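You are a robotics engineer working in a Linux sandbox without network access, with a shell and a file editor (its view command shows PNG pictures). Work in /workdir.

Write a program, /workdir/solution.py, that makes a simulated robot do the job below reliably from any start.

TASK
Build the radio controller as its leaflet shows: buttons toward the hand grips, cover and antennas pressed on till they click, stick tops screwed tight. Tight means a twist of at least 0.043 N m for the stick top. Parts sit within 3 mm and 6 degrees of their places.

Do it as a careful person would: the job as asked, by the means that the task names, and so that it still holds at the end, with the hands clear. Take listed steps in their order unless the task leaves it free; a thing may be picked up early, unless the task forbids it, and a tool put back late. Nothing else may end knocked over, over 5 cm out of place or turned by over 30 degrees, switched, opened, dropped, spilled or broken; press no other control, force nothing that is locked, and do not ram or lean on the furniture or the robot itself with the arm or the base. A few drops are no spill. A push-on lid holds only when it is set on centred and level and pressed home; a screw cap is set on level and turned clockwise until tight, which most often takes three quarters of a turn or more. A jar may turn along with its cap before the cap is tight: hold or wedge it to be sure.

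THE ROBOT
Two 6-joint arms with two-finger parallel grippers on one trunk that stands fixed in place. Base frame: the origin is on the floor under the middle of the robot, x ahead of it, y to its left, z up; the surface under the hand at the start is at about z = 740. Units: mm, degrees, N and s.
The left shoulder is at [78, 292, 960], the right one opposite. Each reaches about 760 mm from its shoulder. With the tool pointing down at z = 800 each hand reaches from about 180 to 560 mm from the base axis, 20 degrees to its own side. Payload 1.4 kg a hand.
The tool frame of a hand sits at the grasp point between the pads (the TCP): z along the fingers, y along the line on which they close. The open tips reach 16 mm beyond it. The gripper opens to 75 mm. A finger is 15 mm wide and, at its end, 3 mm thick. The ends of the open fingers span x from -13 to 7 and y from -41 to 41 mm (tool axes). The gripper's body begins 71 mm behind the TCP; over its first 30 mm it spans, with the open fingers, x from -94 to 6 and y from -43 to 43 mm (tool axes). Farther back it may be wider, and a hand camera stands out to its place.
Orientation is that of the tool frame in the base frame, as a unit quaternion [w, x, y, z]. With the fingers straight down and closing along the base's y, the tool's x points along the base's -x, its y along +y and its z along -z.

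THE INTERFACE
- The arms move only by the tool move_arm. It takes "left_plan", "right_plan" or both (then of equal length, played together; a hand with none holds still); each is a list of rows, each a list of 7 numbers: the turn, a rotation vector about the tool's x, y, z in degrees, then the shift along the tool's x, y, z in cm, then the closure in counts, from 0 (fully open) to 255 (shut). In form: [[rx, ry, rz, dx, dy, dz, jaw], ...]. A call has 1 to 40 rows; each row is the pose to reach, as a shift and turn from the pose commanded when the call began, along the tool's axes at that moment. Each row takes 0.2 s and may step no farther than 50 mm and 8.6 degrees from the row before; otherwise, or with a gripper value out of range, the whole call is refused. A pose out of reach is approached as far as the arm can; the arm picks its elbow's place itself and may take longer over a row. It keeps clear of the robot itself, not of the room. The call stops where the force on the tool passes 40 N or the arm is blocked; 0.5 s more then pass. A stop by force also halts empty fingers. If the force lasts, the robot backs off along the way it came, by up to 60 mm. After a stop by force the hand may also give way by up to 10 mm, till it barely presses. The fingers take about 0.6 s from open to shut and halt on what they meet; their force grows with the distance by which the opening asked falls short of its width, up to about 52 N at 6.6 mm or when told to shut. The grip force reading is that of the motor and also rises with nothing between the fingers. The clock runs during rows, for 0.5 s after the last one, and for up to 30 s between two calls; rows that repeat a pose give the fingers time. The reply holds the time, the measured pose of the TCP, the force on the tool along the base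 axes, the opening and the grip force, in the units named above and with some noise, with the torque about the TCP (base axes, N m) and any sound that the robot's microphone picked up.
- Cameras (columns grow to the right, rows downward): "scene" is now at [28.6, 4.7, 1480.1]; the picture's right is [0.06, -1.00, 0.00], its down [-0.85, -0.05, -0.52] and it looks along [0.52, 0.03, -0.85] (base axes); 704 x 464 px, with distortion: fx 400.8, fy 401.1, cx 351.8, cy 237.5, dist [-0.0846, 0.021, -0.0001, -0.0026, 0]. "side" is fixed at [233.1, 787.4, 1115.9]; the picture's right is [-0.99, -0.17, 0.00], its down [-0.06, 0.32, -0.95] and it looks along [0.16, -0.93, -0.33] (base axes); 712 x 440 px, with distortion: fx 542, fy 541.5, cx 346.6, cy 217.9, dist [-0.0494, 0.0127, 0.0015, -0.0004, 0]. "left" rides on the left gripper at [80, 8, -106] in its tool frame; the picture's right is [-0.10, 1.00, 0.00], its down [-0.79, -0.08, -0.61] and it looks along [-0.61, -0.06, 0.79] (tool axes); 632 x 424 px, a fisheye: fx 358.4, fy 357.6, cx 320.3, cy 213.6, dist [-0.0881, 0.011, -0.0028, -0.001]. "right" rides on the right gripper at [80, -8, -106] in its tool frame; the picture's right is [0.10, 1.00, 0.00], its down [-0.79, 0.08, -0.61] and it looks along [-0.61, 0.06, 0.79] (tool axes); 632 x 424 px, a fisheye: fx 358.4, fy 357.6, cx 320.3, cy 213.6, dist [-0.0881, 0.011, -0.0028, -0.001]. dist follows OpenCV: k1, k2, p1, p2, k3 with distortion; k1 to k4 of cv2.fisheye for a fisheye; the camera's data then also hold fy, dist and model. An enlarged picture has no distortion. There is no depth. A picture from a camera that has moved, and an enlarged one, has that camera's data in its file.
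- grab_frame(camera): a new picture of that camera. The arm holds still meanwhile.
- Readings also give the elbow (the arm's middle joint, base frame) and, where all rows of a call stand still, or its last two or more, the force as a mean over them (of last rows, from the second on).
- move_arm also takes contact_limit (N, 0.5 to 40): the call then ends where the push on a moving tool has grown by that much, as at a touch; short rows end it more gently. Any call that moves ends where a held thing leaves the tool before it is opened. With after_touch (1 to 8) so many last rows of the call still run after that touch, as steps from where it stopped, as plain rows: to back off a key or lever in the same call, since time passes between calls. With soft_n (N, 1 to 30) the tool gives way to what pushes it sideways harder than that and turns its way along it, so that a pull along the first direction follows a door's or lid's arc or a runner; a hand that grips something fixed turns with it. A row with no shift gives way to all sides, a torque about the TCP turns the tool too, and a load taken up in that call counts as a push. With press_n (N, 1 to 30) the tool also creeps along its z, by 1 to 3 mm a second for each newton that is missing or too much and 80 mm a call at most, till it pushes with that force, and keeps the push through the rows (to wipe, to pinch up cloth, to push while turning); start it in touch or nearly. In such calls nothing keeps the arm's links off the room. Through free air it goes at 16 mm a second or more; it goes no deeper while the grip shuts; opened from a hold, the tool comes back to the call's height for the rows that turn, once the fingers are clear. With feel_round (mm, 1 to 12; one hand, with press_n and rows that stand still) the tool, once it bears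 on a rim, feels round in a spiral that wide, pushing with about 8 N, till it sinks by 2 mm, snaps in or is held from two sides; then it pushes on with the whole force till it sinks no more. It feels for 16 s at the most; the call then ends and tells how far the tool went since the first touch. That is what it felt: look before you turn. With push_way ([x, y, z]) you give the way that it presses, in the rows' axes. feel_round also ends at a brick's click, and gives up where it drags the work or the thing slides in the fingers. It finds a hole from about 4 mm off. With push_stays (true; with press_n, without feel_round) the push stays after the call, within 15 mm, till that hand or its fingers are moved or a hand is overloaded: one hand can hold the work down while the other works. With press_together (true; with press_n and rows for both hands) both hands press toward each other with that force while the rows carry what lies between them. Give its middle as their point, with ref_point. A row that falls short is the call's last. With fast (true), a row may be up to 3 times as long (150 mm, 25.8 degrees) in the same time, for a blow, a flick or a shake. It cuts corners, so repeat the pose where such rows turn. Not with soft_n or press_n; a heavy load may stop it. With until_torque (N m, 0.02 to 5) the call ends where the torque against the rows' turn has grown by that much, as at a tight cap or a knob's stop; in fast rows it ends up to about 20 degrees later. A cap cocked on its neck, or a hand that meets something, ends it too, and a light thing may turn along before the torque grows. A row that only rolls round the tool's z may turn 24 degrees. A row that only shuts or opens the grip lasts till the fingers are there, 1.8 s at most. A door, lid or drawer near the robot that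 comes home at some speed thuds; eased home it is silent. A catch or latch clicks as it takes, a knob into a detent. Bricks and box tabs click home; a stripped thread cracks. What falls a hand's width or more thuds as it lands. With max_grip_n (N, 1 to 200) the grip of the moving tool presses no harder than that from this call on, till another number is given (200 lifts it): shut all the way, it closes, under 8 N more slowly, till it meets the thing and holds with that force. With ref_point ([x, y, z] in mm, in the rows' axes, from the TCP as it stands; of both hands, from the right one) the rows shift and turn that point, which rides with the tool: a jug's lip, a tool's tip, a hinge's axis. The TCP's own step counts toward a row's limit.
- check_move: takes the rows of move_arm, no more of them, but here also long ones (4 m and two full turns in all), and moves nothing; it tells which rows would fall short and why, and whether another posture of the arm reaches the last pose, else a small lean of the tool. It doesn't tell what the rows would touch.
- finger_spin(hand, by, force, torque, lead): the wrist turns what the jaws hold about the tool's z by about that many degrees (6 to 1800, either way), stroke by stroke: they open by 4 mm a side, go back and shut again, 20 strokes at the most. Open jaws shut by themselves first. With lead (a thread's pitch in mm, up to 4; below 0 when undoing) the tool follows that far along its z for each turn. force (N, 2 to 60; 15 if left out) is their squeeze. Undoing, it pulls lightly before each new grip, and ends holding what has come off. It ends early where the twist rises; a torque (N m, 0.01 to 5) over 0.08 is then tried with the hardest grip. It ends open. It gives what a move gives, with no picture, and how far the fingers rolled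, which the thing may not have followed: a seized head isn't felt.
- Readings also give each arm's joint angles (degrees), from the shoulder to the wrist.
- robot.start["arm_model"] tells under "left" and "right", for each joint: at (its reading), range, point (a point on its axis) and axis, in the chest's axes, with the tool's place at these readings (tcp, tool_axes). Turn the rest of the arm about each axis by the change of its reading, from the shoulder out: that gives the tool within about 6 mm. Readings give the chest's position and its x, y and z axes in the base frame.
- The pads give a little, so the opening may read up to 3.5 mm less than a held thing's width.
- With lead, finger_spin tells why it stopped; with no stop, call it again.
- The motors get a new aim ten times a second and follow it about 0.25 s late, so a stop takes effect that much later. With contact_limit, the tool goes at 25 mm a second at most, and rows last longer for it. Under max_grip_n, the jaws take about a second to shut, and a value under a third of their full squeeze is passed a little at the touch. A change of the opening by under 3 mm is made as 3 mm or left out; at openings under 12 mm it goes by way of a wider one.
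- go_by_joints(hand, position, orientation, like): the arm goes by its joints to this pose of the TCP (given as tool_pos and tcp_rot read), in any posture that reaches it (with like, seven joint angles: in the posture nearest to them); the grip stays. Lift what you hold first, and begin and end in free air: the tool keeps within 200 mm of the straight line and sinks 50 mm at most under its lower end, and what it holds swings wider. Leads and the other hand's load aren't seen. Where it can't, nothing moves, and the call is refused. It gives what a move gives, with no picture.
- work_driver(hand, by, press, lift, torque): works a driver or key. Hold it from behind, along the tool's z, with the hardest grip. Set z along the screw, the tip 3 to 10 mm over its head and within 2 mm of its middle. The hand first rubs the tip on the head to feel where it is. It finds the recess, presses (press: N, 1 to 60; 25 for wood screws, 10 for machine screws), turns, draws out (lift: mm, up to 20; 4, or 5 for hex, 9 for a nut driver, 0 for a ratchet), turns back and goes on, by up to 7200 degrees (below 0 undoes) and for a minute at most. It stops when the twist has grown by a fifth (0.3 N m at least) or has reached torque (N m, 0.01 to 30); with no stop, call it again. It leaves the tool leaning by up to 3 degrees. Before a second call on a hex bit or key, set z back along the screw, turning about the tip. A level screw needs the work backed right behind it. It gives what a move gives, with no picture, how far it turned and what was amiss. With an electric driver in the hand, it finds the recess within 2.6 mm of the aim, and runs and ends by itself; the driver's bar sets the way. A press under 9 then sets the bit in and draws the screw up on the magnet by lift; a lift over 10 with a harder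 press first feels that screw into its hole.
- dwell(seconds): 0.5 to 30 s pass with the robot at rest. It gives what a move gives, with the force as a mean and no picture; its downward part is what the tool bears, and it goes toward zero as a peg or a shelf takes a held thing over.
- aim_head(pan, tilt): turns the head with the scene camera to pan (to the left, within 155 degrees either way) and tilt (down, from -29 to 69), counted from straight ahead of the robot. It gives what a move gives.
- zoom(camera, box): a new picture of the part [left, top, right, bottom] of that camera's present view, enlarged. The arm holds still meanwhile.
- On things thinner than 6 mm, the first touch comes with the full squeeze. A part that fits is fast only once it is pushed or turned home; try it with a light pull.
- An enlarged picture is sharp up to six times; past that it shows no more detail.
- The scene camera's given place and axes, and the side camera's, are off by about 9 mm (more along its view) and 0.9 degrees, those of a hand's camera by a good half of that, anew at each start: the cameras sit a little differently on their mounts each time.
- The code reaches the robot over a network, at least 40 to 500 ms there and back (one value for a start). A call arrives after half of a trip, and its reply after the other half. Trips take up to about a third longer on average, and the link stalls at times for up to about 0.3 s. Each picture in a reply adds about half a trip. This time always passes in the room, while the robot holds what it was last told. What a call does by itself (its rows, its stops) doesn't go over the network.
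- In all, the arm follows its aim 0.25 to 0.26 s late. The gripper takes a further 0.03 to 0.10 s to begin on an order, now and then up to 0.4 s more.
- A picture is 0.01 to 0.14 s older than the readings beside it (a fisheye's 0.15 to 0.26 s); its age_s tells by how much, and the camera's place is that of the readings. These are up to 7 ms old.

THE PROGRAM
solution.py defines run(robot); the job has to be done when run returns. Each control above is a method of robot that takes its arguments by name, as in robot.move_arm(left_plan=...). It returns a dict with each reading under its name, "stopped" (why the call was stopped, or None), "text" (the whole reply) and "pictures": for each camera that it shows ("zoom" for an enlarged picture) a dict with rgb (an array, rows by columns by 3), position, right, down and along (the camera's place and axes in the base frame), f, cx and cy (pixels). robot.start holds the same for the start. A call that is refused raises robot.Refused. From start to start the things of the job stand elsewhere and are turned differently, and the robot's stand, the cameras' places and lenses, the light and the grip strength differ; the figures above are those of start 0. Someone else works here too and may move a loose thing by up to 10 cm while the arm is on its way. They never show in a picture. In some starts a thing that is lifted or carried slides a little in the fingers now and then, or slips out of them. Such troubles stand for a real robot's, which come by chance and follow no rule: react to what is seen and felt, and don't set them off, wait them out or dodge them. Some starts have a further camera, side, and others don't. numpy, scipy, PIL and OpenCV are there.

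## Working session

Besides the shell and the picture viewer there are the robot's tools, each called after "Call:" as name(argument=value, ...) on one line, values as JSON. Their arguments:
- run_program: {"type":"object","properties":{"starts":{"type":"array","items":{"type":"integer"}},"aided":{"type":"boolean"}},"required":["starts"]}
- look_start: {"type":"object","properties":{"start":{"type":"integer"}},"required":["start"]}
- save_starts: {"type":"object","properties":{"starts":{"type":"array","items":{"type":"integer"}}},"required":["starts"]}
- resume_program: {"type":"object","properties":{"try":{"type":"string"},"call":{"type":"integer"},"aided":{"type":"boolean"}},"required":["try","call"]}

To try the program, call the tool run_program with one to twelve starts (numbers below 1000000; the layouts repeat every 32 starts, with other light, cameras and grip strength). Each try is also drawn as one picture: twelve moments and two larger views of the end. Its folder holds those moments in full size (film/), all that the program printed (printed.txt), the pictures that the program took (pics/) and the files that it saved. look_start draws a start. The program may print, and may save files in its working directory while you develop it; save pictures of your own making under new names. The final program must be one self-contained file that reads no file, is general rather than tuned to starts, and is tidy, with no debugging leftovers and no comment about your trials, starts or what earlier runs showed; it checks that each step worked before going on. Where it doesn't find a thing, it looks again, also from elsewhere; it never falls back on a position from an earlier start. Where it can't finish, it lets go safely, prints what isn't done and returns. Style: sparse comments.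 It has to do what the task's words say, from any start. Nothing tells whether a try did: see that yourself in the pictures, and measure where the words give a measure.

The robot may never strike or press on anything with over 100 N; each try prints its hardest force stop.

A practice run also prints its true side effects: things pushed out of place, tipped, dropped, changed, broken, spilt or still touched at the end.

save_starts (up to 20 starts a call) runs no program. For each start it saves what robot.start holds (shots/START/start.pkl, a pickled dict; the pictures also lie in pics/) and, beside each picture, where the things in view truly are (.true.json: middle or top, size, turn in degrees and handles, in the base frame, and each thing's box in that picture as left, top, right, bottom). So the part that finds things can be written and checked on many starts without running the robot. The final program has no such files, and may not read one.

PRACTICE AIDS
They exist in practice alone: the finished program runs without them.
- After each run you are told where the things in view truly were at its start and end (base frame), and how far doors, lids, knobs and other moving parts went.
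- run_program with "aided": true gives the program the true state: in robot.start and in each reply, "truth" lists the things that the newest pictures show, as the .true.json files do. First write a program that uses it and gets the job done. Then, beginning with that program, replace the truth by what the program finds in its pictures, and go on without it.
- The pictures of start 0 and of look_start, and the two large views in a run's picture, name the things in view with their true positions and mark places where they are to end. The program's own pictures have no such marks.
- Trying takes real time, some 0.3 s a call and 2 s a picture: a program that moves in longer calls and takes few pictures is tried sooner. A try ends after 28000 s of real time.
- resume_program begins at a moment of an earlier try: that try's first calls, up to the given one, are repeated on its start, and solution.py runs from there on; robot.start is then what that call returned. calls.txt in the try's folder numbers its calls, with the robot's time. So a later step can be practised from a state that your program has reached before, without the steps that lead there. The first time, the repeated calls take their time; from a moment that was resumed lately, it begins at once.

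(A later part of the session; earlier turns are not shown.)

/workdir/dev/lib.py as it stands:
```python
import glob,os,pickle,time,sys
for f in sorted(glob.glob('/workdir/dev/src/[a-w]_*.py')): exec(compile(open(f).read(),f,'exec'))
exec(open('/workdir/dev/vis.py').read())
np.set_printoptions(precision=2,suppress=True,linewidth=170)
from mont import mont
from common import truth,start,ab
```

```bash
cd /workdir/dev; cat src/g_eyes.py src/h_space.py
```

```text
# -------------------------------------------------------------------- eyes

# Colour of the patch that gives a thing away, its least and greatest width, and its height.
TELLS = {'cover': ('teal', 12, 40, 14), 'red': ('red', 20, 62, 16), 'blue': ('blue', 20, 62, 16),
         'battery': ('yellow', 18, 58, 12), 'module': ('orange', 14, 50, 14), 'strip': ('white', 28, 85, 6),
         'antenna': ('black', 14, 36, 45), 'top': ('grey', 7, 26, 9)}
MAT_TINT = np.array([0.86, 1.0, 1.17])
LEAFLET_PLACES = np.array([flat(x, y, np.degrees(np.arctan2(y, x)) - 90 + yaw)[:3] for yaw in range(-42, 43, 6)
                           for x, y in grid(range(260, 780, 20), range(-600, 600, 20))], np.float32)


def distort(lens, pts):
    K = np.array([[lens['f'], 0, lens['cx']], [0, lens.get('fy', lens['f']), lens['cy']], [0, 0, 1]])
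    project = cv2.fisheye.projectPoints if lens.get('model') == 'fisheye' else cv2.projectPoints
    dist = np.array(lens.get('dist', np.zeros(5)), float)
    return project(np.array(pts, float).reshape(1, -1, 3), np.zeros(3), np.zeros(3), K, dist)[0].reshape(-1, 2)


def straighten(pic):
    h, w = pic['rgb'].shape[:2]
    f, w = (0.85 * pic['f'], int(1.3 * w)) if pic.get('model') == 'fisheye' else (pic['f'], w)
    w, h = w // 8 * 8, h // 8 * 8
    u, v = np.meshgrid(np.arange(3.5, w, 8) - w / 2, np.arange(3.5, h, 8) - h / 2)
    where = distort(pic, np.dstack([u, v, np.full_like(u, f)])).reshape(*u.shape, 2)
    where = cv2.resize(where.astype(np.float32), (w, h))
    return dict(rgb=cv2.remap(pic['rgb'], where, None, cv2.INTER_LINEAR), f=f, cx=w / 2, cy=h / 2,
                filled=cv2.remap(np.ones(pic['rgb'].shape[:2], np.uint8), where, None, cv2.INTER_NEAREST))


def white_gains(rgb):
    px = cv2.blur(rgb, (5, 5))[::3, ::3].reshape(-1, 3) + 1.0
    pale = px[(px.max(1) < 251) & (px.max(1) < 1.12 * px[:, 0]) & (px.min(1) > 0.7 * px.max(1))]
    if len(pale) < 100:
        return np.ones(3)
    white = np.median(pale[pale.min(1) >= np.percentile(pale.min(1), 94)], 0)
    return white.mean() / white


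def convincing(fit, edges=0.5, seen=0.13):
    return fit is not None and fit.edges > edges + 0.12 * ramp(fit.colour, 0.5, 0) and fit.seen > seen


def merit(fit):
    return fit.score - 0.4 * ramp(fit.seen, 0.6, 0.2) if convincing(fit, 0.55, 0.25) else 0.0


class Eyes:
    def __init__(self, robot, world):
        self.robot, self.world, self.lenses = robot, world, robot.start['pictures']
        self.gains = {name: white_gains(pic['rgb']) for name, pic in self.lenses.items()}
        self.leaflet_score, self.mat_seen = 0.7, 0

    def view(self, name, pic):
        return View(pic, self.world.cameras[name], self.gains[name])

    def balanced(self, name, pic):
        """A view whose colours are set right by the mat round the known things."""
        view, samples = self.view(name, pic), []
        back = inv(view.camera.pose())
        for thing in self.world.things:
            if thing.found and thing.parent is self.world.room:
                ring = apply(back, at_height(thing.middle()[:2] + circle(thing.shape.radius + 15, n=16), TABLE))
                ring = ring[view.clear(ring, self.occluders(view, thing, back @ thing.pose()))]
                samples += list(view.read(view.rgb, ring) + 1.0)
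        if len(samples) > 45:
            self.gains[name] = unit(MAT_TINT) / np.median(unit(np.array(samples)), 0)
        return self.view(name, pic)

    def zoom(self, name, point, radius):
        """An enlarged view of a ball in the room, or None if the camera doesn't face it."""
        lens, c = self.lenses[name], apply(inv(self.world.cameras[name].pose()), point)
        if c[2] < 0.5 * norm(c):
            return None
        size = np.array(lens['rgb'].shape[1::-1])
        across = unit(np.cross(c, (0, 1, 0)))
        rim = c + circle(min(radius, 0.55 * c[2]), n=12) @ np.array([across, np.cross(unit(c), across)])
        uv = distort(lens, rim)
        middle, half = (uv.max(0) + uv.min(0)) / 2, np.maximum(np.ptp(uv, axis=0) / 2, size / 11)
        low, high = np.clip([middle - half, middle + half], 0, size)
        if (high - low < half).any():
            return None
        with contextlib.suppress(self.robot.Refused):
            return self.view(name, self.robot.zoom(camera=name, box=[int(v) for v in (*low, *high)])['pictures']['zoom'])

    def calibrate(self, hand):
        """Learn where a hand's camera sits from the fingertips in its picture."""
        world, arm = self.world, self.world.arms[hand]
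        view, shape = self.zoom(hand, arm.pose()[:3, 3], arm.gap / 2 + 28), fingertips_shape(arm.gap)
        T, S = world.expect(view.camera, arm)
        depths = (-2, -1, 0, 1, 2) if S[1, 1] > 4 else (0,)
        starts = [view.search(shape, frame((0, 0, 5 * k)) @ T, 3 * S[1, 1] ** 0.5 + 1)[1] for k in depths]
        fits = [fit for start in starts if convincing(fit := view.fit(shape, start, T, S))]
        if fits:
            world.observe(view.camera, arm, max(fits, key=lambda fit: fit.edges))
        return bool(fits)

    def occluders(self, view, thing, T):
        """What may hide a thing that has the pose T in the camera's frame."""
        back, middle = inv(view.camera.pose()), apply(T, thing.shape.middle)
        bodies = [(t.shape, T @ t.T if t.parent is thing else back @ t.pose())
                  for t in self.world.things + [self.world.leaflet] if t.found and t is not thing]
        for arm in self.world.arms.values():
            own = arm is view.camera.parent
            bodies.append((gripper_shape(round(arm.gap, 1), 0.7 if own else 5), back @ arm.pose()))
            bodies += [] if own else [(shape, back @ link) for shape, link in zip(LINKS, arm.links)]
        out = []
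        for shape, pose in bodies:
            c = apply(pose, shape.middle)
            if norm(c - middle * np.clip(c @ middle / (middle @ middle), 0, 1)) < shape.radius + thing.shape.radius:
                out.append((shape, pose))
        return out

    def ranked(self, view, thing, starts, reach):
        """The starting poses slid to where they suit the picture, with their scores, the best first."""
        found = [view.search(thing.shape, T, reach, self.occluders(view, thing, T)) for T in starts]
        return sorted(found, key=lambda pair: -pair[0])

    def match(self, view, thing, starts, reach, spread, prior=None):
        shape = thing.shape
        if reach > 3:
            found = self.ranked(view, thing, starts, reach)
            starts = [T for score, T in found[:3] if score > 0.85 * found[0][0]]
        fits = [view.fit(shape, T, T if prior is None else prior, spread, self.occluders(view, thing, T),
                         1.6 + 0.04 * shape.radius) for T in starts]
        return max(filter(None, fits), key=lambda fit: fit.score, default=None)

    def measure(self, view, thing, extra=0.0):
        T, S = self.world.expect(view.camera, thing)
        S, shape = S + extra, thing.shape
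        step = np.degrees(6 / shape.radius)
        n = int(min(2.5 * S[5, 5] ** 0.5, shape.period / 2) / step + 0.5)
        starts = [T @ flat(0, 0, step * k, 0) for k in range(-n, n + 1)]
        return self.match(view, thing, starts, 2.5 * np.trace(S[:3, :3]) ** 0.5, S, T)

    def shows(self, view, thing):
        T = self.world.relative(view.camera, thing)[0]
        return view.features(thing.shape, T, self.occluders(view, thing, T))[4]

    def track(self, view, thing, may_shift=True):
        """Fit a thing where it is expected, or else a little off that place."""
        world, mover = self.world, thing.parent if thing.fixed else thing
        if view is None or not thing.found:
            return None
        fit = self.measure(view, thing)
        if may_shift and (not convincing(fit, 0.62) or world.surprise(view.camera, thing, fit) > 30):
            play = ((3, 0.7, 3), (1.5, 6, 1.5)) if isinstance(thing.parent, Arm) else ((5, 5, 0.3), (0.3, 0.3, 5))
            extra, M = spread_in(mover.T, *play), carry(inv(mover.pose()) @ thing.pose())
            other = self.measure(view, thing, M @ extra @ M.T)
            if convincing(other, 0.55, 0.35) and (fit is None or other.score > fit.score + 0.06
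                                                  or world.surprise(view.camera, thing, fit) > 30):
                fit = other
                world.loosen(mover, extra)
        if not convincing(fit) or world.surprise(view.camera, thing, fit) > 60:
            return None
        world.observe(view.camera, thing, fit)
        return fit

    def on_table(self, view, colour, least, most, height):
        C, out = view.camera.pose(), []
        for ray, angle in view.patches(colour):
            ray = C[:3, :3] @ ray
            distance = (C[2, 3] - TABLE - height) / max(-ray[2], 1e-3)
            p = C[:3, 3] + distance * ray
            if least < distance * angle ** 0.5 < most and p[0] > 100 and min(norm(p - b) for b in BASE.values()) < 900 \
                    and all(norm(p - q) > 9 for _, q in out):
                out.append((angle, p))
        return [p for _, p in sorted(out, key=lambda found: -found[0])]

    def hints(self, view, thing):
        """Places on the mat, as poses, where a view suggests that a thing may be."""
        if thing.kind == 'shell':
            red, blue, teal, orange = (self.on_table(view, colour, 12, 62, 28 if colour in ('teal', 'orange') else 12)
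                                       for colour in ('red', 'blue', 'teal', 'orange'))
            places = [flat(*(a + b)[:2] / 2, bearing(b - a)) for a in red for b in blue if 68 < norm(b - a) < 118]
            places += [flat(*a[:2], bearing(b - a) - 90) @ frame((0, -8, 0))
                       for a in teal for b in orange if 25 < norm(b - a) < 45]
        else:
            places = [flat(*p[:2]) for p in self.on_table(view, *TELLS[thing.kind])]
        if thing.kind == 'antenna' and self.world.strip.found:
            places = [self.world.strip.pose() @ frame((x, 0, STRIP_TOP)) for x in (-27, 27)] + places
        taken = [t for t in self.world.things if t.found and {t.kind, thing.kind} != {'strip', 'antenna'}]
        back, eye, out = inv(view.camera.pose()), view.camera.pose()[:3, 3], []
        for T in places:
            ring = apply(back @ T, at_height(circle(norm(thing.shape.size[:2]) / 2 + 14, n=24), 0))
            around = 1 if T[2, 3] > TABLE + 4 else view.read(view.colour('mat'), ring).mean()
            if around > 0.25 and not any(t.hides(eye, apply(T, (0, 0, 4)))
                                         or t.kind == thing.kind and norm((t.pose() - T)[:2, 3]) < 14 for t in taken):
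                out.append((-around, T))
        return [T for _, T in sorted(out, key=lambda found: found[0])[:4]]

    def identify(self, view, thing, place):
        """Test whether a thing stands about there, and if so enter it in the world."""
        world, shape, before = self.world, thing.shape, (thing.T, thing.placed)
        step = min(15.0, np.degrees(13 / shape.radius))
        yaws = (-12, -6, 0, 6, 12) if thing.kind == 'shell' else np.arange(0, max(shape.period, 1), step)
        if thing.kind == 'antenna' and not (world.strip.found and norm((world.strip.pose() - place)[:2, 3]) > 55):
            place = flat(*place[:2, 3], 0, TABLE + STRIP_TOP)
        world.stand(thing, place, 60, 60)
        T, S = world.expect(view.camera, thing)
        ranges = (-0.08, 0, 0.08) if S[3, 3] + S[4, 4] > 3 else (0,)
        starts = [frame(k * T[:3, 3]) @ T @ flat(0, 0, yaw, 0) for k in ranges for yaw in yaws]
        fit = self.match(view, thing, starts, 6 + 0.2 * shape.radius, S)
        if convincing(fit, 0.55, 0.5) and fit.score > 0.9 and fit.colour > 0.2:
            pose = view.camera.pose() @ fit.T
            world.stand(thing, flat(*pose[:2, 3], yaw_of(pose), place[2, 3]), 60, 60)
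            if world.surprise(view.camera, thing, fit) < 40:
                world.observe(view.camera, thing, fit)
                return True
        (thing.T, thing.placed), thing.found = before, False
        return False

    def any_pose(self, view, thing, point, reach):
        """The best fit of a thing near a point, on its foot or its side, level or perched on something else."""
        shape, back = thing.shape, inv(view.camera.pose())
        perched = self.world.nearest([np.r_[point[:2], TABLE + 5]]) < shape.radius + reach
        step = min(15.0, np.degrees(8 / shape.radius))
        leans = grid((-16, 0, 16), (-16, 0, 16)) if perched else [(0, 0)]
        fits = []
        for rest, period in ((np.eye(4), max(shape.period, 1)), (shape.lying, 360 * (thing.kind != 'cover'))):
            height = TABLE + apply(rest, shape.middle)[2] + 12 * perched
            middle = apply(back, point) * (view.camera.pose()[2, 3] - height) / (view.camera.pose()[2, 3] - point[2])
            starts = [frame(middle, (back @ flat(0, 0, yaw) @ rest)[:3, :3]) @ frame(-shape.middle)
                      for yaw in np.arange(0, period, step)]
            for _, T in self.ranked(view, thing, starts, reach)[:3]:
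                middle = apply(T, shape.middle)
                starts = [frame(middle + depth * unit(middle), turn(back[:3, :2] @ lean) @ T[:3, :3]) @ frame(-shape.middle)
                          for lean in leans for depth in ((-16, 0, 14) if perched and middle[2] < 400 else (0,))]
                spread = spread_in(inv(back) @ T, (30, 30, 10), (15, 15, 30))
                if fit := self.match(view, thing, starts, 8, spread):
                    fits.append(self.match(view, thing, [fit.T], 0, spread) or fit)
        return max(fits, key=merit, default=None)

    def find_fallen(self, name, view, thing):
        """Seek a thing in any pose: where it was last, and at patches of its colour near there."""
        shape, last, eye = thing.shape, thing.middle(), view.camera.pose()
        (colour, least, most, _), known = TELLS[thing.kind], [t for t in self.world.things if t.found]
        spots = [p for p in self.on_table(view, colour, 0.7 * least, 1.3 * most, 15) if 15 < norm((p - last)[:2]) < 300]
        spots.sort(key=lambda p: norm(p - last) + 200 * any(t.hides(eye[:3, 3], p) for t in known))
        fits, need = [], max(1.2 - 0.015 * thing.vain_looks, 1.05)
        for point, reach in [(np.r_[last[:2], min(last[2], TABLE + 25)], 30)] + [(p, 14) for p in spots[:3]]:
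            close = self.zoom(name, point, shape.radius + reach + 4)
            if merit(fit := close and self.any_pose(close, thing, point, reach)) > need:
                behind = apply(eye, 1.2 * apply(fit.T, shape.middle))
                fits += [fit] * all(t.kind != thing.kind or not t.hides(eye[:3, 3], behind) for t in known)
        if fits:
            self.enter_fallen(view, thing, max(fits, key=merit))
        thing.vain_looks = 0 if thing.found else thing.vain_looks + 1

    def enter_fallen(self, view, thing, fit):
        """Enter a thing as resting on the mat if the fit and its neighbours allow that, or else as perched on them."""
        world, shape, eye, before = self.world, thing.shape, view.camera.pose(), (thing.T, thing.placed)
        rest, play = (shape.lying, LYING) if lean_of(eye @ fit.T) > 48 else (np.eye(4), STANDING)
        if rest is shape.lying and not shape.period:
            fit = fit.turned(bearing((eye @ fit.T)[2]) - 90)
        pose, rim = eye @ fit.T, shape.edges[::3, :3]
        sight = apply(pose, shape.middle) - eye[:3, 3]
        spot = eye[:3, 3] + sight * (TABLE + apply(rest, shape.middle)[2] - eye[2, 3]) / sight[2]
        level = flat(*spot[:2], yaw_of(pose @ inv(rest))) @ rest
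        choices = [(level, play)] * int(world.nearest(apply(level, rim)) > -3)
        if world.nearest(apply(pose, rim)) < 12 and -8 < shape.heights(pose).min() - TABLE < 50:
            choices.append((pose, PERCHED))
        for T, play in choices:
            world.stand(thing, T, 60, 60, play)
            if world.surprise(view.camera, thing, fit) < 20:
                world.observe(view.camera, thing, fit)
                if play is PERCHED and world.shell.shape.box_distance(apply(inv(world.shell.pose()) @ T, rim)).min() < 8:
                    world.attach(thing, world.shell)
                return
        (thing.T, thing.placed), thing.found = before, False

    def find_leaflet(self, view):
        world, leaflet = self.world, self.world.leaflet
        back, scores = inv(view.camera.pose()).astype(np.float32), 0
        contrast = cv2.blur(view.colour('white') - view.colour('mat'), (5, 5))
        for sign, spots in zip((1, -1), leaflet.shape.spots.values()):
            pts = np.swapaxes(LEAFLET_PLACES @ np.c_[spots[:, :3], np.ones(len(spots))].T.astype(np.float32), 1, 2)
            scores += sign * view.read(contrast, pts @ back[:3, :3].T + back[:3, 3]).mean(1)
        if scores.max() > self.leaflet_score:
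            self.leaflet_score = scores.max()
            best = LEAFLET_PLACES[scores.argmax()]
            world.stand(leaflet, flat(*best[:2, 3], yaw_of(best)), 12, 3)
            self.track(view, leaflet)

    def seems_gone(self, view, thing):
        """Whether the mat shows where the thing should be."""
        T = self.world.relative(view.camera, thing)[0]
        spots = np.vstack(list(view.features(thing.shape, T, self.occluders(view, thing, T))[3].values()))
        return len(spots) > 3 and view.read(view.colour('mat'), apply(T, spots)).mean() > 0.3

    def scan(self, name, landmarks=()):
        """Look over all that a camera sees: check the things that are known and seek the others."""
        world, pic = self.world, straighten(self.robot.grab_frame(camera=name)['pictures'][name])
        view = self.balanced(name, pic)
        for thing in world.things:
            if thing.found and thing.parent is world.room and self.shows(view, thing) > 0.6 \
                    and (thing in landmarks or self.seems_gone(view, thing)):
                close = self.zoom(name, thing.middle(), 1.3 * thing.shape.radius + 14)
                if close and not self.track(close, thing) and self.seems_gone(close, thing):
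                    world.lose(thing)
        for thing in world.things:
            if thing.astray and not thing.found:
                self.find_fallen(name, view, thing)
            for place in [] if thing.found else self.hints(view, thing):
                close = self.zoom(name, apply(place, thing.shape.middle), 1.15 * thing.shape.radius + 14)
                if close and self.identify(close, thing, place):
                    break
        if name == 'scene':
            view = self.balanced(name, pic)
            if landmarks:
                self.find_leaflet(view)
            self.mat_seen = np.maximum(self.mat_seen, cv2.erode(view.colour('mat'), np.ones((3, 3), np.uint8)))
            world.lay_mat(view.read(self.mat_seen, apply(inv(view.camera.pose()), TABLE_SPOTS)) > 0.8)


# -------------------------------------------------------------- free space

# Points of the gripper, each with the distance that the controller keeps between it and the robot's base plate.
GUARD = np.array([(x, y, z, 36) for x in (-89, -42, 5) for y in (-62, -31, 0, 31, 62) for z in (-69, -55)]
                 + [(-6, s * (36 - z / 4.6), z, 48) for s in (-1, 1) for z in (13, -9, -31, -53)] + [(90, 0, -120, 54)])
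# Ways to bend a path, in degrees round the arm's base and in mm away from it.
DETOURS = ((0, 0), (0, -70), (0, 60), (12, -30), (-12, -30), (0, -150))
# How far the hand may go beyond the mat's edge, behind which there may be a wall.
HEM = 11.0


def other(hand):
    return HANDS[hand == 'left']


def lookout(hand, inward, radius, tilt=0, z=1000):
    azimuth = inward if hand == 'right' else -inward
    return tool_down(np.r_[(BASE[hand] + radius * turn((0, 0, azimuth))[:, 0])[:2], z], azimuth, tilt)


def lookout_over(hand, point):
    way = (point - BASE[hand])[:2]
    return lookout(hand, bearing(way) * (1 if hand == 'right' else -1), np.clip(norm(way) - 80, 260, 450), 0, 900)


def berth(world, hand):
    """Where an idle hand waits: as far to its own side as is known to be free."""
    space, skin = Space(world, hand), gripper_skin(hand, 45)
    poses = [lookout(hand, inward, 220, 0, 970) for inward in range(-15, 31, 5)]
    return next((T for T in poses if space.wall_room(space.swept(T, skin)) > 12), poses[-1])


class Space:
    """What one hand has to keep clear of, with the other hand where it is or at the pose `idle`."""

    def __init__(self, world, hand, without=(), idle=None):
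        self.hand, self.arm, self.inland = hand, world.arms[hand], world.inland
        self.things = [(t.shape, t.pose(), 0 if t.built or t is world.shell else 2.5) for t in world.things
                       if t.placed and t not in without and not isinstance(t.parent, Arm)]
        self.rods = np.array([(*apply(T, (0, 0, z)), 5 + 2 * margin) for shape, T, margin in self.things
                              for z in np.arange(shape.size[2] - 4, 30, -8)]).reshape(-1, 4)
        links = chain(other(hand), solve_arm(other(hand), world.arms[other(hand)].pose() if idle is None else idle)[0])
        self.tall = [(world.leaflet.shape, world.leaflet.pose(), 14 + 3 * world.bumps)] * world.leaflet.placed
        known = [world.mat, world.open_air] + [b[:2] + circle(150, 50, 0, 12) for b in BASE.values()]
        known += [t.pose()[:2, 3] + circle(22, n=12) for t in world.things + [world.leaflet]
                  if t.placed and not isinstance(t.parent, Arm)]
        self.tall += [(gripper_shape(75, 18), links[-1], 30), (LINKS[2], links[2], 25), (LINKS[3], links[3], 30)]
        self.walls = ConvexHull(np.vstack(known)).equations + [0, 0, 6 * world.bumps]

    def swept(self, T, skin):
        """Points of the hand and the wrist for a tool pose."""
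        return np.vstack([apply(T, skin), apply(chain(self.hand, solve_arm(self.hand, T)[0])[3], WRIST_SKIN)])

    def wall_room(self, pts):
        return -(pts[:, :2] @ self.walls[:, :2].T + self.walls[:, 2]).max()

    def rod_room(self, T, gap):
        """The hand's distance from thin upright things, which could slip between the points of its skin."""
        return (gripper_shape(round(gap), 0).distance(apply(inv(T), self.rods[:, :3])) - self.rods[:, 3]).min(initial=60)

    def room(self, pts, bodies, hem=0.0):
        least = min(2 * (pts[:, 2].min() - TABLE), self.wall_room(pts) + hem, 30)
        for shape, T, margin in bodies:
            near = pts[norm(pts[:, :2] - apply(T, shape.middle)[:2]) < shape.radius + margin + max(least, 0)]
            if len(near):
                least = min(least, shape.distance(apply(inv(T), near)).min() - margin)
        return least

    def passes_over(self, pts, height):
        pts = pts[pts[:, 2] < TABLE + 110 + height] - height * UP
        return not len(pts) or pts[:, 2].min() > TABLE and all(
            shape.box_distance(apply(inv(T), pts)).min() > 8 for shape, T, _ in self.things)

    def strain(self, T):
        """0 for a pose in easy reach, up to about 1 at the arm's limits, infinite beyond."""
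        a, spare = self.arm.joints_for(T)
        slack, room = min((a - JOINT_LOW).min(), (JOINT_HIGH - a).min()), 30
        if spare < Arm.SPARE or slack < 0:
            return np.inf
        if T[0, 3] < 345:
            pts = apply(chain(self.hand, a)[-1], GUARD[:, :3])
            plate = np.hypot(np.maximum(pts[:, 0] - 130, 0), np.maximum(np.abs(pts[:, 2] - 826) - 24, 0))
            room = min((plate - GUARD[:, 3]).min(), norm((pts[-1] - BASE[self.hand])[:2]) - 86)
        return np.inf if room < 2 else ramp(spare, 30, 3) ** 2 + ramp(slack, 8, 0) ** 2 + ramp(room, 12, 2) ** 2

    def eased(self, T):
        """The pose itself, or a near one that is within reach and clear of the base plate."""
        T = self.arm.within_reach(T)
        a = self.arm.joints_for(T)[0]
        way = -turn((0, 0, a[0]))[:, 0] if a[3] > JOINT_HIGH[3] else np.array([1, 0, 0])
        shifts = (0, 2, 4, 7, 11, 16, 24, 34) if T[0, 3] < 300 or a[3] > JOINT_HIGH[3] else ()
        return next((P for shift in shifts if self.strain(P := frame(shift * way) @ T) < np.inf), T)

    def polar(self, T):
        a, wrist = solve_arm(self.hand, T)[0], apply(T, -WRIST_TO_TCP) - BASE[self.hand]
        return np.array([a[0], norm(wrist[:2]), T[2, 3], a[1:4].sum(), a[4], a[5]])

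    def from_polar(self, u):
        """The pose for such values or a slightly lower one, if the arm can take it."""
        R = turn((0, 0, u[0])) @ turn((0, u[3], 0)) @ turn((u[4], 0, 0)) @ turn((0, 0, u[5])) @ FLIP
        x, y, _ = BASE[self.hand] + u[1] * turn((0, 0, u[0]))[:, 0] + R @ WRIST_TO_TCP
        return next((T for drop in (0, 10, 20) if self.strain(T := self.eased(frame((x, y, u[2] - drop), R))) < np.inf), None)

    def curve(self, first, last, detour, height):
        """Closely spaced polar values along a bent path at a height."""
        angles = np.linspace(0, np.pi, 40)
        us = first + np.outer((1 - np.cos(angles)) / 2, last - first) + np.outer(np.sin(angles), (*detour, 0, 0, 0, 0))
        us[:, 2] = np.maximum(us[:, 2], height)
        marks = np.r_[0, np.cumsum(np.abs(np.diff(us, axis=0) / (1.8, 16, 40, 5, 5, 7)).max(1) + 1e-6)]
        return np.transpose([np.interp(np.linspace(0, marks[-1], 3 + int(marks[-1])), marks, values) for values in us.T])

    def climbs(self, low, high, skin):
        """Whether the way between a pose and one that may not be right above it is as free as the lower one."""
        rooms = [self.room(self.swept(blend(low, high, s), skin), self.things) for s in np.linspace(0, 0.8, 5)]
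        return min(rooms) > min(rooms[0], 5) - 2.5

    def route(self, goal, skin, gap, laden):
        """Tool poses that lead up, across and down to the goal, as low as is safe and with a load over the mat."""
        ends = self.arm.pose(), goal
        (first, last), rooms = map(self.polar, ends), [self.room(self.swept(T, skin), self.tall) for T in ends]
        brink = min(-5, *(self.wall_room(self.swept(T, skin)) - 1 for T in ends))
        inland = min(70, *(self.inland(T[:2, 3]) - 8 for T in ends)) if laden else -np.inf
        rules = dict.fromkeys([(16, 1, 4, inland), (9, 8, 0, inland), (9, 8, 0, -np.inf)] * int(rooms[1] > -HEM - 2))
        for (lift, give, gain, inland), height in grid(rules, np.arange(min(first[2], last[2]), 1090, 15)):
            for detour in DETOURS:
                us, path = self.curve(first, last, detour, height), []
                for k, u in enumerate(us):
                    if (T := self.from_polar(u)) is None or laden and self.inland(T[:2, 3]) < inland:
                        break
                    pts, need = self.swept(T, skin), min(rooms[0] + gain * k, rooms[1] + gain * (len(us) - 1 - k), 3) - give
                    if self.room(pts, self.tall) < need or self.wall_room(pts) < brink \
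                            or not self.passes_over(pts, lift) or self.rod_room(raised(T, -lift), gap) < 0:
                        break
                    path.append(T)
                if len(path) == len(us) and self.climbs(ends[0], path[0], skin) and self.climbs(goal, path[-1], skin):
                    return path + [goal]
                if not 0 < len(path) < len(us) - 1:
                    break
        return None
```

```bash
cd /workdir/dev; cat src/i_motion.py src/j_plan.py; cat mock.py
```

```text
# ------------------------------------------------------------------ motion

# How far a joint's aim has to lead it before it moves, in degrees.
BAND = np.array([0.14, 0.35, 0.31, 0.24, 0.19, 0.19])
# N m for each degree between a joint and its aim.
STIFFNESS = np.array([1.3, 1.25, 1.25, 0.27, 0.27, 0.27])


class Trouble(Exception):
    """Something went wrong that another try may mend."""


class Stuck(Exception):
    """The job can't be finished."""


class Motion:
    """Moves the tools to true poses, keeping track of what the joints were last told."""

    def __init__(self, robot, world):
        self.robot, self.world = robot, world
        self.aim = {hand: arm.joints for hand, arm in world.arms.items()}
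        self.jaw = {hand: 0 for hand in HANDS}
        self.clicks = 0

    def play(self, hand, aims, gap=None, free=True, **options):
        arm, back = self.world.arms[hand], inv(chain(hand, self.aim[hand])[-1])
        if gap is not None:
            self.jaw[hand] = int(np.clip(round(255 * (1 - gap / 75)), 0, 255))
        steps = [back @ chain(hand, a)[-1] for a in aims]
        rows = [[*map(float, turn_of(D)), *map(float, D[:3, 3] / 10), self.jaw[hand]] for D in steps]
        try:
            before, reply = arm.joints, self.robot.move_arm(**{hand + '_plan': rows}, **options)
        except self.robot.Refused as refusal:
            raise Trouble(f'a move of the {hand} arm was refused: {refusal}')
        arm.read(reply)
        self.world.shake(arm, (0.95 if free else 0.5) * np.exp(-np.abs(arm.joints - before).sum() / 40))
        self.clicks += 'snap' in reply['text'] or 'click' in reply['text']
        self.world.bumps += 'leant on' in reply['text']
        self.aim[hand] = aims[-1]
        if reply['stopped'] or 'out of reach' in reply['text']:
            self.aim[hand] = arm.joints
            raise Trouble(f"{hand} arm: {str(reply['stopped'] or 'out of reach').split(';')[0]}")
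        if free:
            # In free air, what the joints miss beyond their friction is the load's weight or an error of the aim.
            miss = arm.joints - functools.reduce(lambda a, aim: np.clip(a, aim - BAND, aim + BAND), aims, before)
            if np.abs(miss).max() > 4.5 or 'leant on' in reply['text']:
                raise Trouble(f'the {hand} arm is held back by something')
            self.aim[hand] = aims[-1] + 0.2 * miss / max(1, np.abs(miss).max())
        return reply

    def settle(self, hand):
        """Wait till the arm has stopped swinging."""
        arm = self.world.arms[hand]
        for _ in range(5):
            before = arm.joints
            self.play(hand, [self.aim[hand]])
            if np.abs(arm.joints - before).max() < 0.45:
                break

    def relax(self, hand):
        self.play(hand, np.linspace(self.aim[hand], self.world.arms[hand].joints, 6)[1:], free=False)

    def leads(self, hand, joints):
        """Aims that make the joints follow a path in spite of their friction."""
        last, side, aims = self.world.arms[hand].joints, 0, []
        for a in joints:
            side, last = np.clip(side + (a - last) / 0.07, -1, 1), a
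            aims.append(a + side * BAND)
        return aims

    def steps(self, hand, poses, pace):
        """Joint angles for rows through the poses, eased at both ends, at up to `pace` mm a row."""
        arm = self.world.arms[hand]
        poses = [arm.pose()] + [arm.within_reach(T) for T in poses]
        lengths = [max(d / pace, angle / 7.5, 1e-6) for d, angle in map(gap_between, poses, poses[1:])]
        marks = np.r_[0, np.cumsum(lengths)]
        n = int(np.ceil(marks[-1] + (1.7 if marks[-1] * pace > 15 else 0)))
        speed = np.minimum(np.minimum(np.arange(n) + 1.3, n - np.arange(n) - 0.2) / 2.6, 1)
        at = np.interp(np.cumsum(speed) / speed.sum() * marks[-1], marks, np.arange(len(poses)))
        return [arm.joints_for(blend(poses[k], poses[k + 1], s - k))[0]
                for s, k in zip(at, np.minimum(at.astype(int), len(poses) - 2))]

    def follow(self, hand, poses, pace=12.0, gap=None, free=True):
        aims = self.leads(hand, self.steps(hand, poses, pace))
        for k in range(0, len(aims), 40):
            self.play(hand, aims[k:k + 40], gap, free)

    def travel(self, hand, goal, gap=None):
        arm, held, space = self.world.arms[hand], self.world.held(hand), Space(self.world, hand)
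        goal, skin = space.eased(goal), gripper_skin(hand, gap or arm.gap)[::2]
        skin = np.vstack([skin, apply(held.T, held.shape.skin())]) if held else skin
        if (path := space.route(goal, skin, gap or arm.gap, bool(held))) is None:
            if arm.pose()[2, 3] < TABLE + 130:
                self.rise(hand, 20)
            raise Trouble(f'the {hand} arm has no clear way')
        self.follow(hand, path, 25 if held else 34, gap)
        self.settle(hand)
        if gap_between(arm.pose(), goal)[0] > 16:
            raise Trouble(f'the {hand} arm falls short of its goal')

    def rise(self, hand, height):
        space = Space(self.world, hand)
        self.follow(hand, [space.eased(raised(space.arm.pose(), h)) for h in np.linspace(0, height, 5)[1:]], 9)

    def grip(self, hand, gap, force=200):
        return self.play(hand, [self.aim[hand]] * (2 if force == 200 else 5), gap, free=False, max_grip_n=force)

    def twist(self, hand, point):
        """Torque in N m that the tool feels about the vertical through a point."""
        reply = self.play(hand, [self.aim[hand]] * 8, free=False)
        lever = (self.world.arms[hand].pose()[:3, 3] - point) / 1000
        return reply[hand + '_moment'][2] + np.cross(lever, reply[hand + '_force'])[2]

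    def press(self, hand, point, force, rows=4):
        """Bear straight down at a point, by aiming each joint as far beyond its place as that force takes."""
        arm = self.world.arms[hand]
        T = arm.pose()
        lever = (carry(inv(T) @ frame(point)) @ arm.levers(arm.links))[2]
        lead = -np.degrees(lever) / 1000 * force / STIFFNESS
        aim = arm.joints + lead + np.clip(lead, -BAND, BAND) * 0.7
        return self.play(hand, np.linspace(self.aim[hand], aim, rows + 1)[1:], free=False)


# ---------------------------------------------------------------- planning

# Sides to pinch as (heading, width), heights for the fingers' lowest point, and how high the pinched wall is.
HOLDS = {'red': ([(0, 40)], (12.5,), 22), 'blue': ([(0, 40)], (12.5,), 22),
         'battery': ([(0, 30), (90, 46)], (12.3,), 20.6), 'module': ([(0, 14), (90, 44)], (13.5, 17), 25.7),
         'cover': ([(0, 58), (180, 58)], (4.5,), 14.2), 'top': ([(0, 15)], (4,), 16.6),
         'antenna': ([(0, 13.5)], (24, 36, 48), 84)}
# How far from its foot a part is pinched when it lies on its side.
WAISTS = {'red': (13,), 'blue': (13,), 'battery': (13,), 'module': (16,), 'top': (10,), 'antenna': (36, 52), 'cover': ()}
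TILTS = (-35, -30, -24, -12, 0, 8, 16, 23, 30, 36, 41, 45, 48, 51, 54, 56, 58, 60)
# How far the hand may lean sideways to fetch a part that it can't get otherwise.
ROLLS = collections.defaultdict(lambda: (0, 7, 14), cover=(0,), antenna=(0,), top=(0, 14, 25, 33))
Way = collections.namedtuple('Way', 'cost take leave final', defaults=(np.inf, None, None, False))
PAD = np.array([(x, 0, z) for z in np.arange(-12, TIP + 0.1) for x in np.arange(FINGER_EDGE, -30, -1)
                if x > np.interp(-z, -FINGER[:, 0], FINGER[:, 1])])


class Grasp:
    """A tool pose in a part's frame. One with `slack` is askew or off centre, and only fit to fetch the part."""

    def __init__(self, heading, width, low, wall, tilt, spot=(0, 0), skew=0, slack=0, rest=np.eye(4), roll=0):
        T = flat(0, 0, heading + skew, 0) @ frame(R=turn((roll, 0, 0))) @ tool_down((0, 0, 0), 0, tilt)
        pad = apply(T, PAD)
        lift = low - pad[:, 2].min()
        touch = pad[pad[:, 2] + lift < min(wall, low + 13)].mean(0)
        self.T = inv(rest) @ frame((*(spot - touch[:2]), lift)) @ T
        self.point = apply(inv(rest), (*spot, touch[2] + lift))
        self.across = (inv(rest) @ flat(0, 0, heading))[:3, 1]
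        self.width, self.tilt, self.skew, self.roll, self.slack = width, tilt, skew, roll, slack


def usable(kind, grasps):
    return [g for g in grasps if SHAPES[kind].distance(apply(g.T, BODY_SKIN)).min() > 5]


@functools.cache
def square_grasps(kind):
    sides, lows, wall = HOLDS[kind]
    return usable(kind, [Grasp(*side, low, wall, tilt) for side in sides for low in lows for tilt in TILTS])


@functools.cache
def lying_grasps(kind):
    shape, width = SHAPES[kind], HOLDS[kind][0][-1][1]
    low = max(shape.size[1] / 2 - 6, 2.5)
    return usable(kind, [Grasp(heading, width, low, shape.size[1], tilt, (0, shape.size[2] / 2 - waist), rest=shape.lying)
                         for heading in (-90, 90) for waist in WAISTS[kind] for tilt in TILTS])


@functools.cache
def rough_grasps(kind, roll):
    (sides, lows, wall), shape, out = HOLDS[kind], SHAPES[kind], []
    if kind == 'cover':
        return [Grasp(heading, 14, 7, wall, tilt, (x, 0), slack=2)
                for heading, x, tilt in grid((-90, 90), (-66.5, 66.5), (-20, -10, 0, 10, 20))]
    for (heading, width), tilt in grid(sides, TILTS):
        low = wall - 7 if tilt > 50 and kind != 'antenna' else lows[-1]
        low = wall / 2 if roll and shape.period else low
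        length, ahead = shape.size[:2].sum() - width, turn((0, 0, heading))[:2, 0]
        skews = [s for s in range(-42, 43, 14) if np.tan(np.radians(abs(s))) <= length / width * bool(shape.period)]
        for skew, shift in grid(skews, {0, 7 - length / 2, length / 2 - 7} if shape.period else (-1.5,)):
            slack = width * np.cos(np.radians(skew)) + min(length, 34) * np.sin(np.radians(abs(skew))) - width + 1
            out += [Grasp(heading, width, low, wall, tilt, shift * ahead, skew, slack + roll / 7, roll=r) for r in {-roll, roll}]
    return usable(kind, out)


class Hold:
    """A grasp by one hand of a part at `pose`, whose frame is turned by `twist`, with `spare` mm to open the fingers."""

    def __init__(self, cost, hand, grasp, pose=None, twist=None, spare=0):
        self.cost, self.hand, self.grasp, self.pose, self.twist, self.spare = cost, hand, grasp, pose, twist, spare

    def tool(self):
        return self.pose @ self.twist @ self.grasp.T

    def opening(self):
        return self.grasp.width + self.grasp.slack + self.spare


def cheapest(holds, count):
    """For each hand the cheapest holds that can be had."""
    holds = sorted((h for h in holds if h.cost < np.inf), key=lambda h: h.cost)
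    kept = {h for hand in HANDS for h in [k for k in holds if k.hand == hand][:count]}
    return [h for h in holds if h in kept]


def easiest(ways):
    return min([Way(), *ways], key=lambda way: way.cost)


class Planner:
    def __init__(self, world, part, without=()):
        self.world, self.part, self.shape = world, part, part.shape
        self.spaces = {hand: Space(world, hand, (part, *without), berth(world, other(hand))) for hand in HANDS}
        self.twists = [flat(0, 0, yaw, 0) for yaw in range(0, 360, self.shape.period or 15)]
        self.toll = 2.0 if part.kind == 'antenna' else 1.5

    def bad_luck(self, hand, T):
        return sum(np.exp(-norm(np.divide(gap_between(T, tool), (30, 20))) ** 2)
                   for unlucky, tool in self.part.mishaps if unlucky == hand)

    def crowding(self, hand, T, gap):
        space = self.spaces[hand]
        pts = space.swept(T, gripper_skin(hand, gap))
        room = space.room(np.vstack([pts, pts[::2] + 45 * UP]), space.things + space.tall, HEM)
        room = min(room, space.rod_room(T, gap) / 2)
        return np.inf if room < -0.3 else 1.5 * ramp(room, 8, 0) ** 3 + 3 * ramp(space.wall_room(pts), 14, -HEM) ** 2

    def blindness(self, hand, T, pose):
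        """The share of the part that tall things hide from the hand's camera."""
        eye = apply(T, self.world.cameras[hand].T[:3, 3])
        pts = apply(pose, self.shape.middle) + np.outer(np.linspace(-0.5, 0.5, 5) * self.shape.size[1], T[:3, 1])
        return np.mean(sum(shape.hides(apply(inv(P), eye), apply(inv(P), pts)) for shape, P, _ in self.spaces[hand].things
                           if shape.size[2] > 50) > 0)

    def hold(self, hand, grasp, pose, twists=None):
        """The easiest way for a hand to have that grasp at that pose."""
        space, best = self.spaces[hand], Hold(np.inf, hand, grasp)
        for twist in twists or self.twists:
            T = pose @ twist @ grasp.T
            if T[2, 2] > -0.4 or abs(T[2, 1]) > 0.6:
                continue
            cost = space.strain(T) + ((180 - lean_of(T)) / 45) ** 2 + (4 * T[2, 1]) ** 2 + lean_of(twist) / 15 \
                + grasp.point[2] / 150 + (1.5 + (grasp.skew / 35) ** 2) * bool(grasp.slack)
            if cost < best.cost:
                cost += 0.3 * space.strain(space.eased(raised(T, 20))) + 0.7 * self.bad_luck(hand, T)
            for spare, toll in ((10, 0), (3.5, 1)):
                if cost + toll < best.cost:
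                    total = cost + toll + self.crowding(hand, T, grasp.width + grasp.slack + spare)
                    if total < best.cost and (total := total + 4 * self.blindness(hand, T, pose)) < best.cost:
                        best = Hold(total, hand, grasp, pose, twist, spare)
        return best

    def holds(self, grasps, pose):
        return [self.hold(hand, grasp, pose) for hand, grasp in grid(HANDS, grasps)]

    def free_spots(self, rest, yaws, count=16):
        """Poses on the mat with room to set the part down."""
        space = self.spaces['left']
        things, radius = space.things + space.tall[:-3], norm(apply(rest, self.shape.skin())[:, :2]).max()
        spots = TABLE_SPOTS[::3, ::3].reshape(-1, 3)
        spots = spots[self.world.inland(spots[:, :2]) > 30 + radius / 2]

        def room(pts):
            return np.min([shape.distance(apply(inv(T), at_height(pts[:, :2], TABLE + 3))) for shape, T, _ in things], 0)
        far = np.array([norm(spots[:, :2] - b[:2]) for b in BASE.values()])
        plenty = 130 if self.part.kind == 'antenna' else 50
        worth = np.minimum(room(spots) - radius, plenty) - 0.4 * (far.max(0) - 470).clip(0) - (far.min(0) - 480).clip(0)
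        worth -= (290 - spots[:, 0]).clip(0) + 0.4 * (80 - self.world.inland(spots[:, :2])).clip(0)
        chosen = []
        for spot in spots[np.argsort(-worth)]:
            if len(chosen) < count and all(norm(spot - near) > 35 for near in chosen):
                chosen.append(spot)
        places = [flat(*spot[:2], yaw) @ rest for spot, yaw in grid(chosen, yaws)]
        return [T for T in places if room(apply(T, self.shape.edges[::3, :3])).min() > 10]

    def upright_spots(self, count=16):
        return self.free_spots(np.eye(4), range(0, self.shape.period or 1, 30), count)

    def stood_up(self, hold, place):
        """The hold with which a part is left standing at a place, if need be tipped on an edge so that it falls upright."""
        if self.part.kind == 'antenna' or hold.grasp.T[2, 2] < -0.9:
            return self.hold(hold.hand, hold.grasp, place)
        axis = hold.grasp.across
        edge = np.cross(axis, UP) * self.shape.size / 2
        tips = [frame(s * edge, turn(s * angle * axis)) @ frame(-s * edge)
                for s, angle in grid((-1, 1), (8, 15) if self.part.lies() else (4,) * (hold.grasp.tilt > 50))]
        return self.hold(hold.hand, hold.grasp, place, [twist @ tip for tip, twist in grid([np.eye(4)] + tips, self.twists)])

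    def stopover(self, takes, places, onward):
        """The best way to put the part at one of the places, so that one of the holds `onward` can be had there."""
        ways = []
        for place in places if takes and onward else []:
            rest = min(h.cost + self.hold(h.hand, h.grasp, place).cost for h in onward)
            for take in takes if rest < np.inf else []:
                stop = self.stood_up(take, place) if lean_of(place) < 1 else self.hold(take.hand, take.grasp, place)
                ways.append(Way(take.cost + stop.cost + rest + self.toll, take, stop))
        return easiest(ways)

    def takes(self):
        kind, pose = self.part.kind, self.part.pose()
        if self.part.lies():
            return self.holds(lying_grasps(kind), pose)
        takes = self.holds(square_grasps(kind), pose)
        for roll in ROLLS[kind]:
            if min(h.cost for h in takes) > 4 + roll / 10:
                takes += self.holds(rough_grasps(kind, roll), pose)
        return takes

    def plan(self, goal, held=None, due=True):
        """The holds at which to take the part and to leave it, at the goal or at a stop on the way."""
        @functools.cache
        def seat(hand, grasp):
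            hold = Hold(np.inf, hand, grasp) if grasp.slack else self.hold(hand, grasp, goal)
            if hold.cost < np.inf:
                spare = self.world.arms[hand].joints_for(hold.tool())[1]
                hold.cost += ((180 - lean_of(grasp.T)) / 34) ** 4 + 2 * ramp(spare, 20, 5)
            return hold
        kind, lies = self.part.kind, self.part.lies()
        takes = [held] if held else cheapest(self.takes(), 200)
        direct = easiest(Way(t.cost + seat(t.hand, t.grasp).cost, t, seat(t.hand, t.grasp), True) for t in takes if due)
        seats = cheapest([seat(*way) for way in grid(HANDS, square_grasps(kind))], 2)
        if not takes or not seats or direct.cost <= takes[0].cost + seats[0].cost + self.toll:
            return direct
        steep = [t for t in takes if t.grasp.T[2, 2] < -0.4]
        way = easiest([direct, self.stopover(cheapest(steep, 6 if lies else 3), self.upright_spots(8 if lies else 16), seats)])
        if lies and not way.take:
            grasps = [g for g in lying_grasps(kind) if g.T[2, 2] < -0.4]
            onward = cheapest([self.stood_up(Hold(0, hand, grasp), place)
                               for hand, grasp, place in grid(HANDS, grasps, self.upright_spots(3))], 4)
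            way = self.stopover(cheapest(takes, 2), self.free_spots(self.shape.lying, range(0, 360, 45), 5), onward)
        return way

    def strokes(self):
        """The hold from which a stick top is best turned, and how far it turns clockwise from there."""
        pose, best = flat(*self.part.pose()[:2, 3], 0, self.part.pose()[2, 3]), (np.inf, None, 0)
        for hand, grasp in grid(HANDS, square_grasps('top')):
            costs = []
            for twist in self.twists:
                T = raised(pose, -THREAD) @ twist @ grasp.T
                cost = self.spaces[hand].strain(T) + (grasp.tilt / 60) ** 2
                costs.append(cost if cost == np.inf else cost + 0.5 * (self.crowding(hand, T, 23) + self.bad_luck(hand, T)))
            for k, n in grid(range(len(costs)), range(2, 15)):
                cost = 14 / n + 0.6 * max(costs[k - i] for i in range(n + 1))
                if cost < best[0]:
                    best = cost, Hold(cost, hand, grasp, pose, self.twists[k], 9), 15 * n
        if best[1] is None:
            raise Trouble('no way to turn the stick top')
        return best[1:]
# kinematic dry run of the whole job with perfect sight: mock.py layouts...
exec(open('lib.py').read()); exec(open('fakeworld.py').read())
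VERB=os.environ.get('V'); OUT=[]
def say(*a):
    if VERB: print(*a)
    if a[0]=='PLAN take': OUT.append(f"{a[1][:3]}:{a[2][0]}{a[3]}{'~' if a[5] else ''}{'R%d'%a[7] if a[7] else ''}{'L' if a[9] else ''}")
    if a[0]=='PLAN leave' and not a[2]: OUT[-1]+='>' if a[3]<np.inf else '<'
    if a[0]=='TROUBLE': OUT.append(f'[{a[1]}]')
class Mock:
    class Refused(Exception): pass
    def __init__(s,st):
        s.start=st; s.r={k:v for k,v in st.items() if k!='pictures'}; s.t=0; s.n=0
        s.T={h:chain(h,joints_from_reading(h,st[h+'_joint angles']))[-1] for h in HANDS}
    def move_arm(s,**k):
        h='left' if 'left_plan' in k else 'right'; rows=k[h+'_plan']; T0=last=s.T[h]; assert 1<=len(rows)<=40; q=joints_from_reading(h,s.r[h+'_joint angles'])
        for row in rows:
            T=T0@frame(np.array(row[3:6])*10,turn(row[:3])); d,a=gap_between(last,T); last=T
            if d>50 or a>8.6: raise s.Refused(f'step {d:.1f} {a:.1f}')
            aim=solve_arm(h,T)[0]; q=np.clip(q,aim-BAND,aim+BAND)
        s.T[h]=T; s.t+=0.2*len(rows)+0.8; s.n+=1
        gap=75*(1-row[6]/255) if row[6]<255 else s.job.hold.grasp.width-1
        s.r.update({h+'_joint angles':joints_to_reading(h,q),h+'_tool_pos':chain(h,q)[-1][:3,3],h+'_finger_gap':gap,h+'_force':np.zeros(3),h+'_moment':np.array([0,0,s.twist()]),'stopped':None,'text':''})
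        return s.r
def _tw(s):
    st=s.job.step
    return .15 if st and st.kind=='top' and st.part and st.error(st.part)[2]+THREAD<0.5 else .02
Mock.twist=_tw
def press(s,hand,point,force,rows=4): s.clicks+=force>20
Motion.press=press; Eyes.zoom=lambda *a:True; Eyes.track=lambda *a:True; Eyes.shows=lambda *a:1; Eyes.scan=lambda *a:None; Eyes.calibrate=lambda *a:None
def make(s):
    global World
    W=World; w=fake_world(s); r=Mock(start(s%32)); World=lambda st:w
    r.job=Job(r); World=W; return r,r.job,w
def go(r,j):
    import io
    OUT.clear(); t0=time.time()
    with contextlib.redirect_stdout(sys.stdout if VERB else io.StringIO()):
        try: j.survey(); j.assemble()
        except Stuck as e: OUT.append(f'STUCK {e}')
        j.retire()
    o=[x for k,x in enumerate(OUT) if x not in OUT[max(k-2,0):k] or x[0]!='[']
    return ' '.join(o)+f' | {r.t:.0f}s sim {time.time()-t0:.0f}s cpu'
if __name__=='__main__':
    for s in map(int,sys.argv[1:]):
        r,j,w=make(s); print(s,go(r,j),flush=True)
```

```bash
cd /workdir/dev; export OMP_NUM_THREADS=1; (python mock.py $(seq 0 15) > /tmp/m0.txt 2>&1 &) ; python mock.py $(seq 16 31) > /tmp/m1.txt 2>&1; sleep 20; cat /tmp/m0.txt /tmp/m1.txt
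```

```text
0 red:l-12 blu:l0 bat:r30 mod:r36 cov:l8 top:l0 top:r-12 ant:l36 ant:r45> ant:l0 | 780s sim 23s cpu
1 red:l0 blu:r-12 bat:r8 mod:r8 cov:r-20~> cov:l16 top:l-24 top:r0 ant:r0 ant:r0 | 765s sim 21s cpu
2 red:l-24~> red:l8 blu:l-24 bat:r23 mod:l30 cov:l0 top:l0 top:r-12 ant:l0 ant:l23 | 764s sim 20s cpu
3 red:l0 blu:l0 bat:r30 mod:r8 cov:r30 top:r0 top:l8 ant:r0 ant:r-12 | 755s sim 19s cpu
4 red:l-12 blu:l0 bat:l36 mod:r16 cov:l-12 top:r0 top:l23 ant:l-12 ant:l30 | 753s sim 20s cpu
5 red:l0 blu:l8 bat:l0 mod:r51> mod:l8 cov:r23 top:l0 top:r48> top:l0 ant:r30 ant:r30 | 810s sim 25s cpu
6 red:l0 blu:l0 bat:r30 mod:r30 cov:l0 top:l0 top:r54> top:l0 ant:l30 ant:l36 | 763s sim 18s cpu
7 red:l0 blu:l16 bat:r23 mod:r54~> mod:l0 cov:l8 top:r54> top:l0 top:r30 ant:r30 ant:r36 | 833s sim 23s cpu
8 red:r0 blu:r0 bat:r0 mod:r16 cov:r-20~> cov:r0 top:r-12 top:r-30 ant:r0 ant:r0 | 748s sim 13s cpu
9 red:l0 blu:l0 bat:l-12 mod:l30 cov:r0> cov:l0 top:l36 top:l-12 ant:l0 ant:l-12 | 756s sim 15s cpu
10 red:l0 blu:l0 bat:r23 mod:r30 cov:l0 top:l0 top:r-12 ant:l36 ant:r51> ant:l0 | 783s sim 19s cpu
11 red:l0 blu:l0 bat:l-12 mod:l0 cov:l0 top:l0 top:r30 ant:l30 ant:l41 | 731s sim 15s cpu
12 red:l0 blu:l23 ant:r41> bat:l56~> bat:l0 mod:r-12> mod:l0 cov:r30> cov:l8 top:l0 top:l-12 ant:l0 ant:r45 | 935s sim 31s cpu
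13 red:r0 blu:r0 bat:r0 mod:r-24> mod:r0 cov:r-20~> cov:r0 ant:r0> top:r-24 top:r54> top:r0 ant:r0 ant:r0 | 817s sim 35s cpu
14 red:l0 blu:r23 bat:l0 mod:r48> mod:l16 cov:l16 top:r-12 top:r23 ant:r30 ant:r30 | 841s sim 17s cpu
15 red:l0 blu:l0 bat:r23 mod:l45> mod:l0 cov:l8 top:l-12 top:r36 ant:l-12 ant:r30 | 773s sim 22s cpu
16 red:l0 blu:l-12 bat:l16 mod:r16 cov:r23 top:l0 top:r54> top:l0 ant:l0 ant:r0 | 771s sim 28s cpu
17 red:l0 blu:l-12 bat:r30 mod:l-12 cov:l8 top:l0 top:l0 ant:l-12 ant:l23 | 738s sim 17s cpu
18 red:l-12 blu:l0 bat:l0 mod:r41~> mod:l0 cov:l-12> cov:l0 top:r23> top:l0 top:r-30 ant:r30 ant:r16 | 835s sim 30s cpu
19 red:l-12 blu:l0 bat:r0> bat:l0 mod:l23 cov:l0> cov:l0 top:l51> top:l0 top:r54> top:l0 ant:l-12 ant:l30 | 826s sim 30s cpu
20 red:l-12 blu:l0 bat:r16 mod:l30 cov:r8 top:r-30 top:r56~R-14> top:l0 ant:r0 ant:r-12 | 805s sim 27s cpu
21 red:l-24 blu:l-12 bat:l16 mod:r0> mod:l0 cov:r0> cov:l0 top:r30 top:r-30 ant:l0 ant:l-12 | 808s sim 20s cpu
22 red:l0 blu:l16 bat:r23 mod:r36 cov:r0> cov:l0 top:l-12 top:l41> top:l0 ant:l-12 ant:l23 | 783s sim 22s cpu
23 red:r0 blu:r0 bat:r56~> bat:r0 mod:r0 cov:r0 top:r0 top:r16 ant:r0 ant:r0 | 750s sim 19s cpu
24 red:l0 blu:l0 bat:l0 mod:r36 cov:l16 top:l0 top:r30 ant:l30 ant:l48> ant:l0 | 768s sim 19s cpu
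25 red:l0 blu:l0 bat:r-30> bat:l0 mod:r8 cov:r23 top:l0 top:r0 ant:l23 ant:l30 | 782s sim 17s cpu
26 red:l-12 ant:l30> ant:r41> blu:l51> blu:l0 bat:l30 mod:l16 cov:l0~> cov:l0 top:l-12 top:r51> top:l0 ant:l0 ant:l0 | 853s sim 43s cpu
27 red:l0 blu:l30 bat:r30 mod:l30 cov:l23 top:r30 top:r-12 ant:r51> ant:l23 ant:r60> ant:r30 | 883s sim 17s cpu
28 red:l8 blu:r0 ant:r0> bat:r-24~> bat:r0 mod:r0 cov:r-20~> cov:r8 top:r0 top:r-24 ant:r0 ant:r0 | 790s sim 33s cpu
29 red:l0 blu:l23 bat:r-12 mod:r30 cov:r-12 top:r45> top:l0 top:r-24 ant:r51> ant:l0 ant:r51> ant:l23 | 902s sim 23s cpu
30 red:l0 blu:l0 bat:r0 mod:r-12> mod:l0 cov:r0 top:l0 ant:r41> top:r51> top:l0 ant:l0 ant:l30 | 833s sim 38s cpu
31 red:r0 blu:r0 bat:r0 mod:r-12 cov:r0 top:r-24 top:r0 ant:r0 ant:r0 | 723s sim 14s cpu
```

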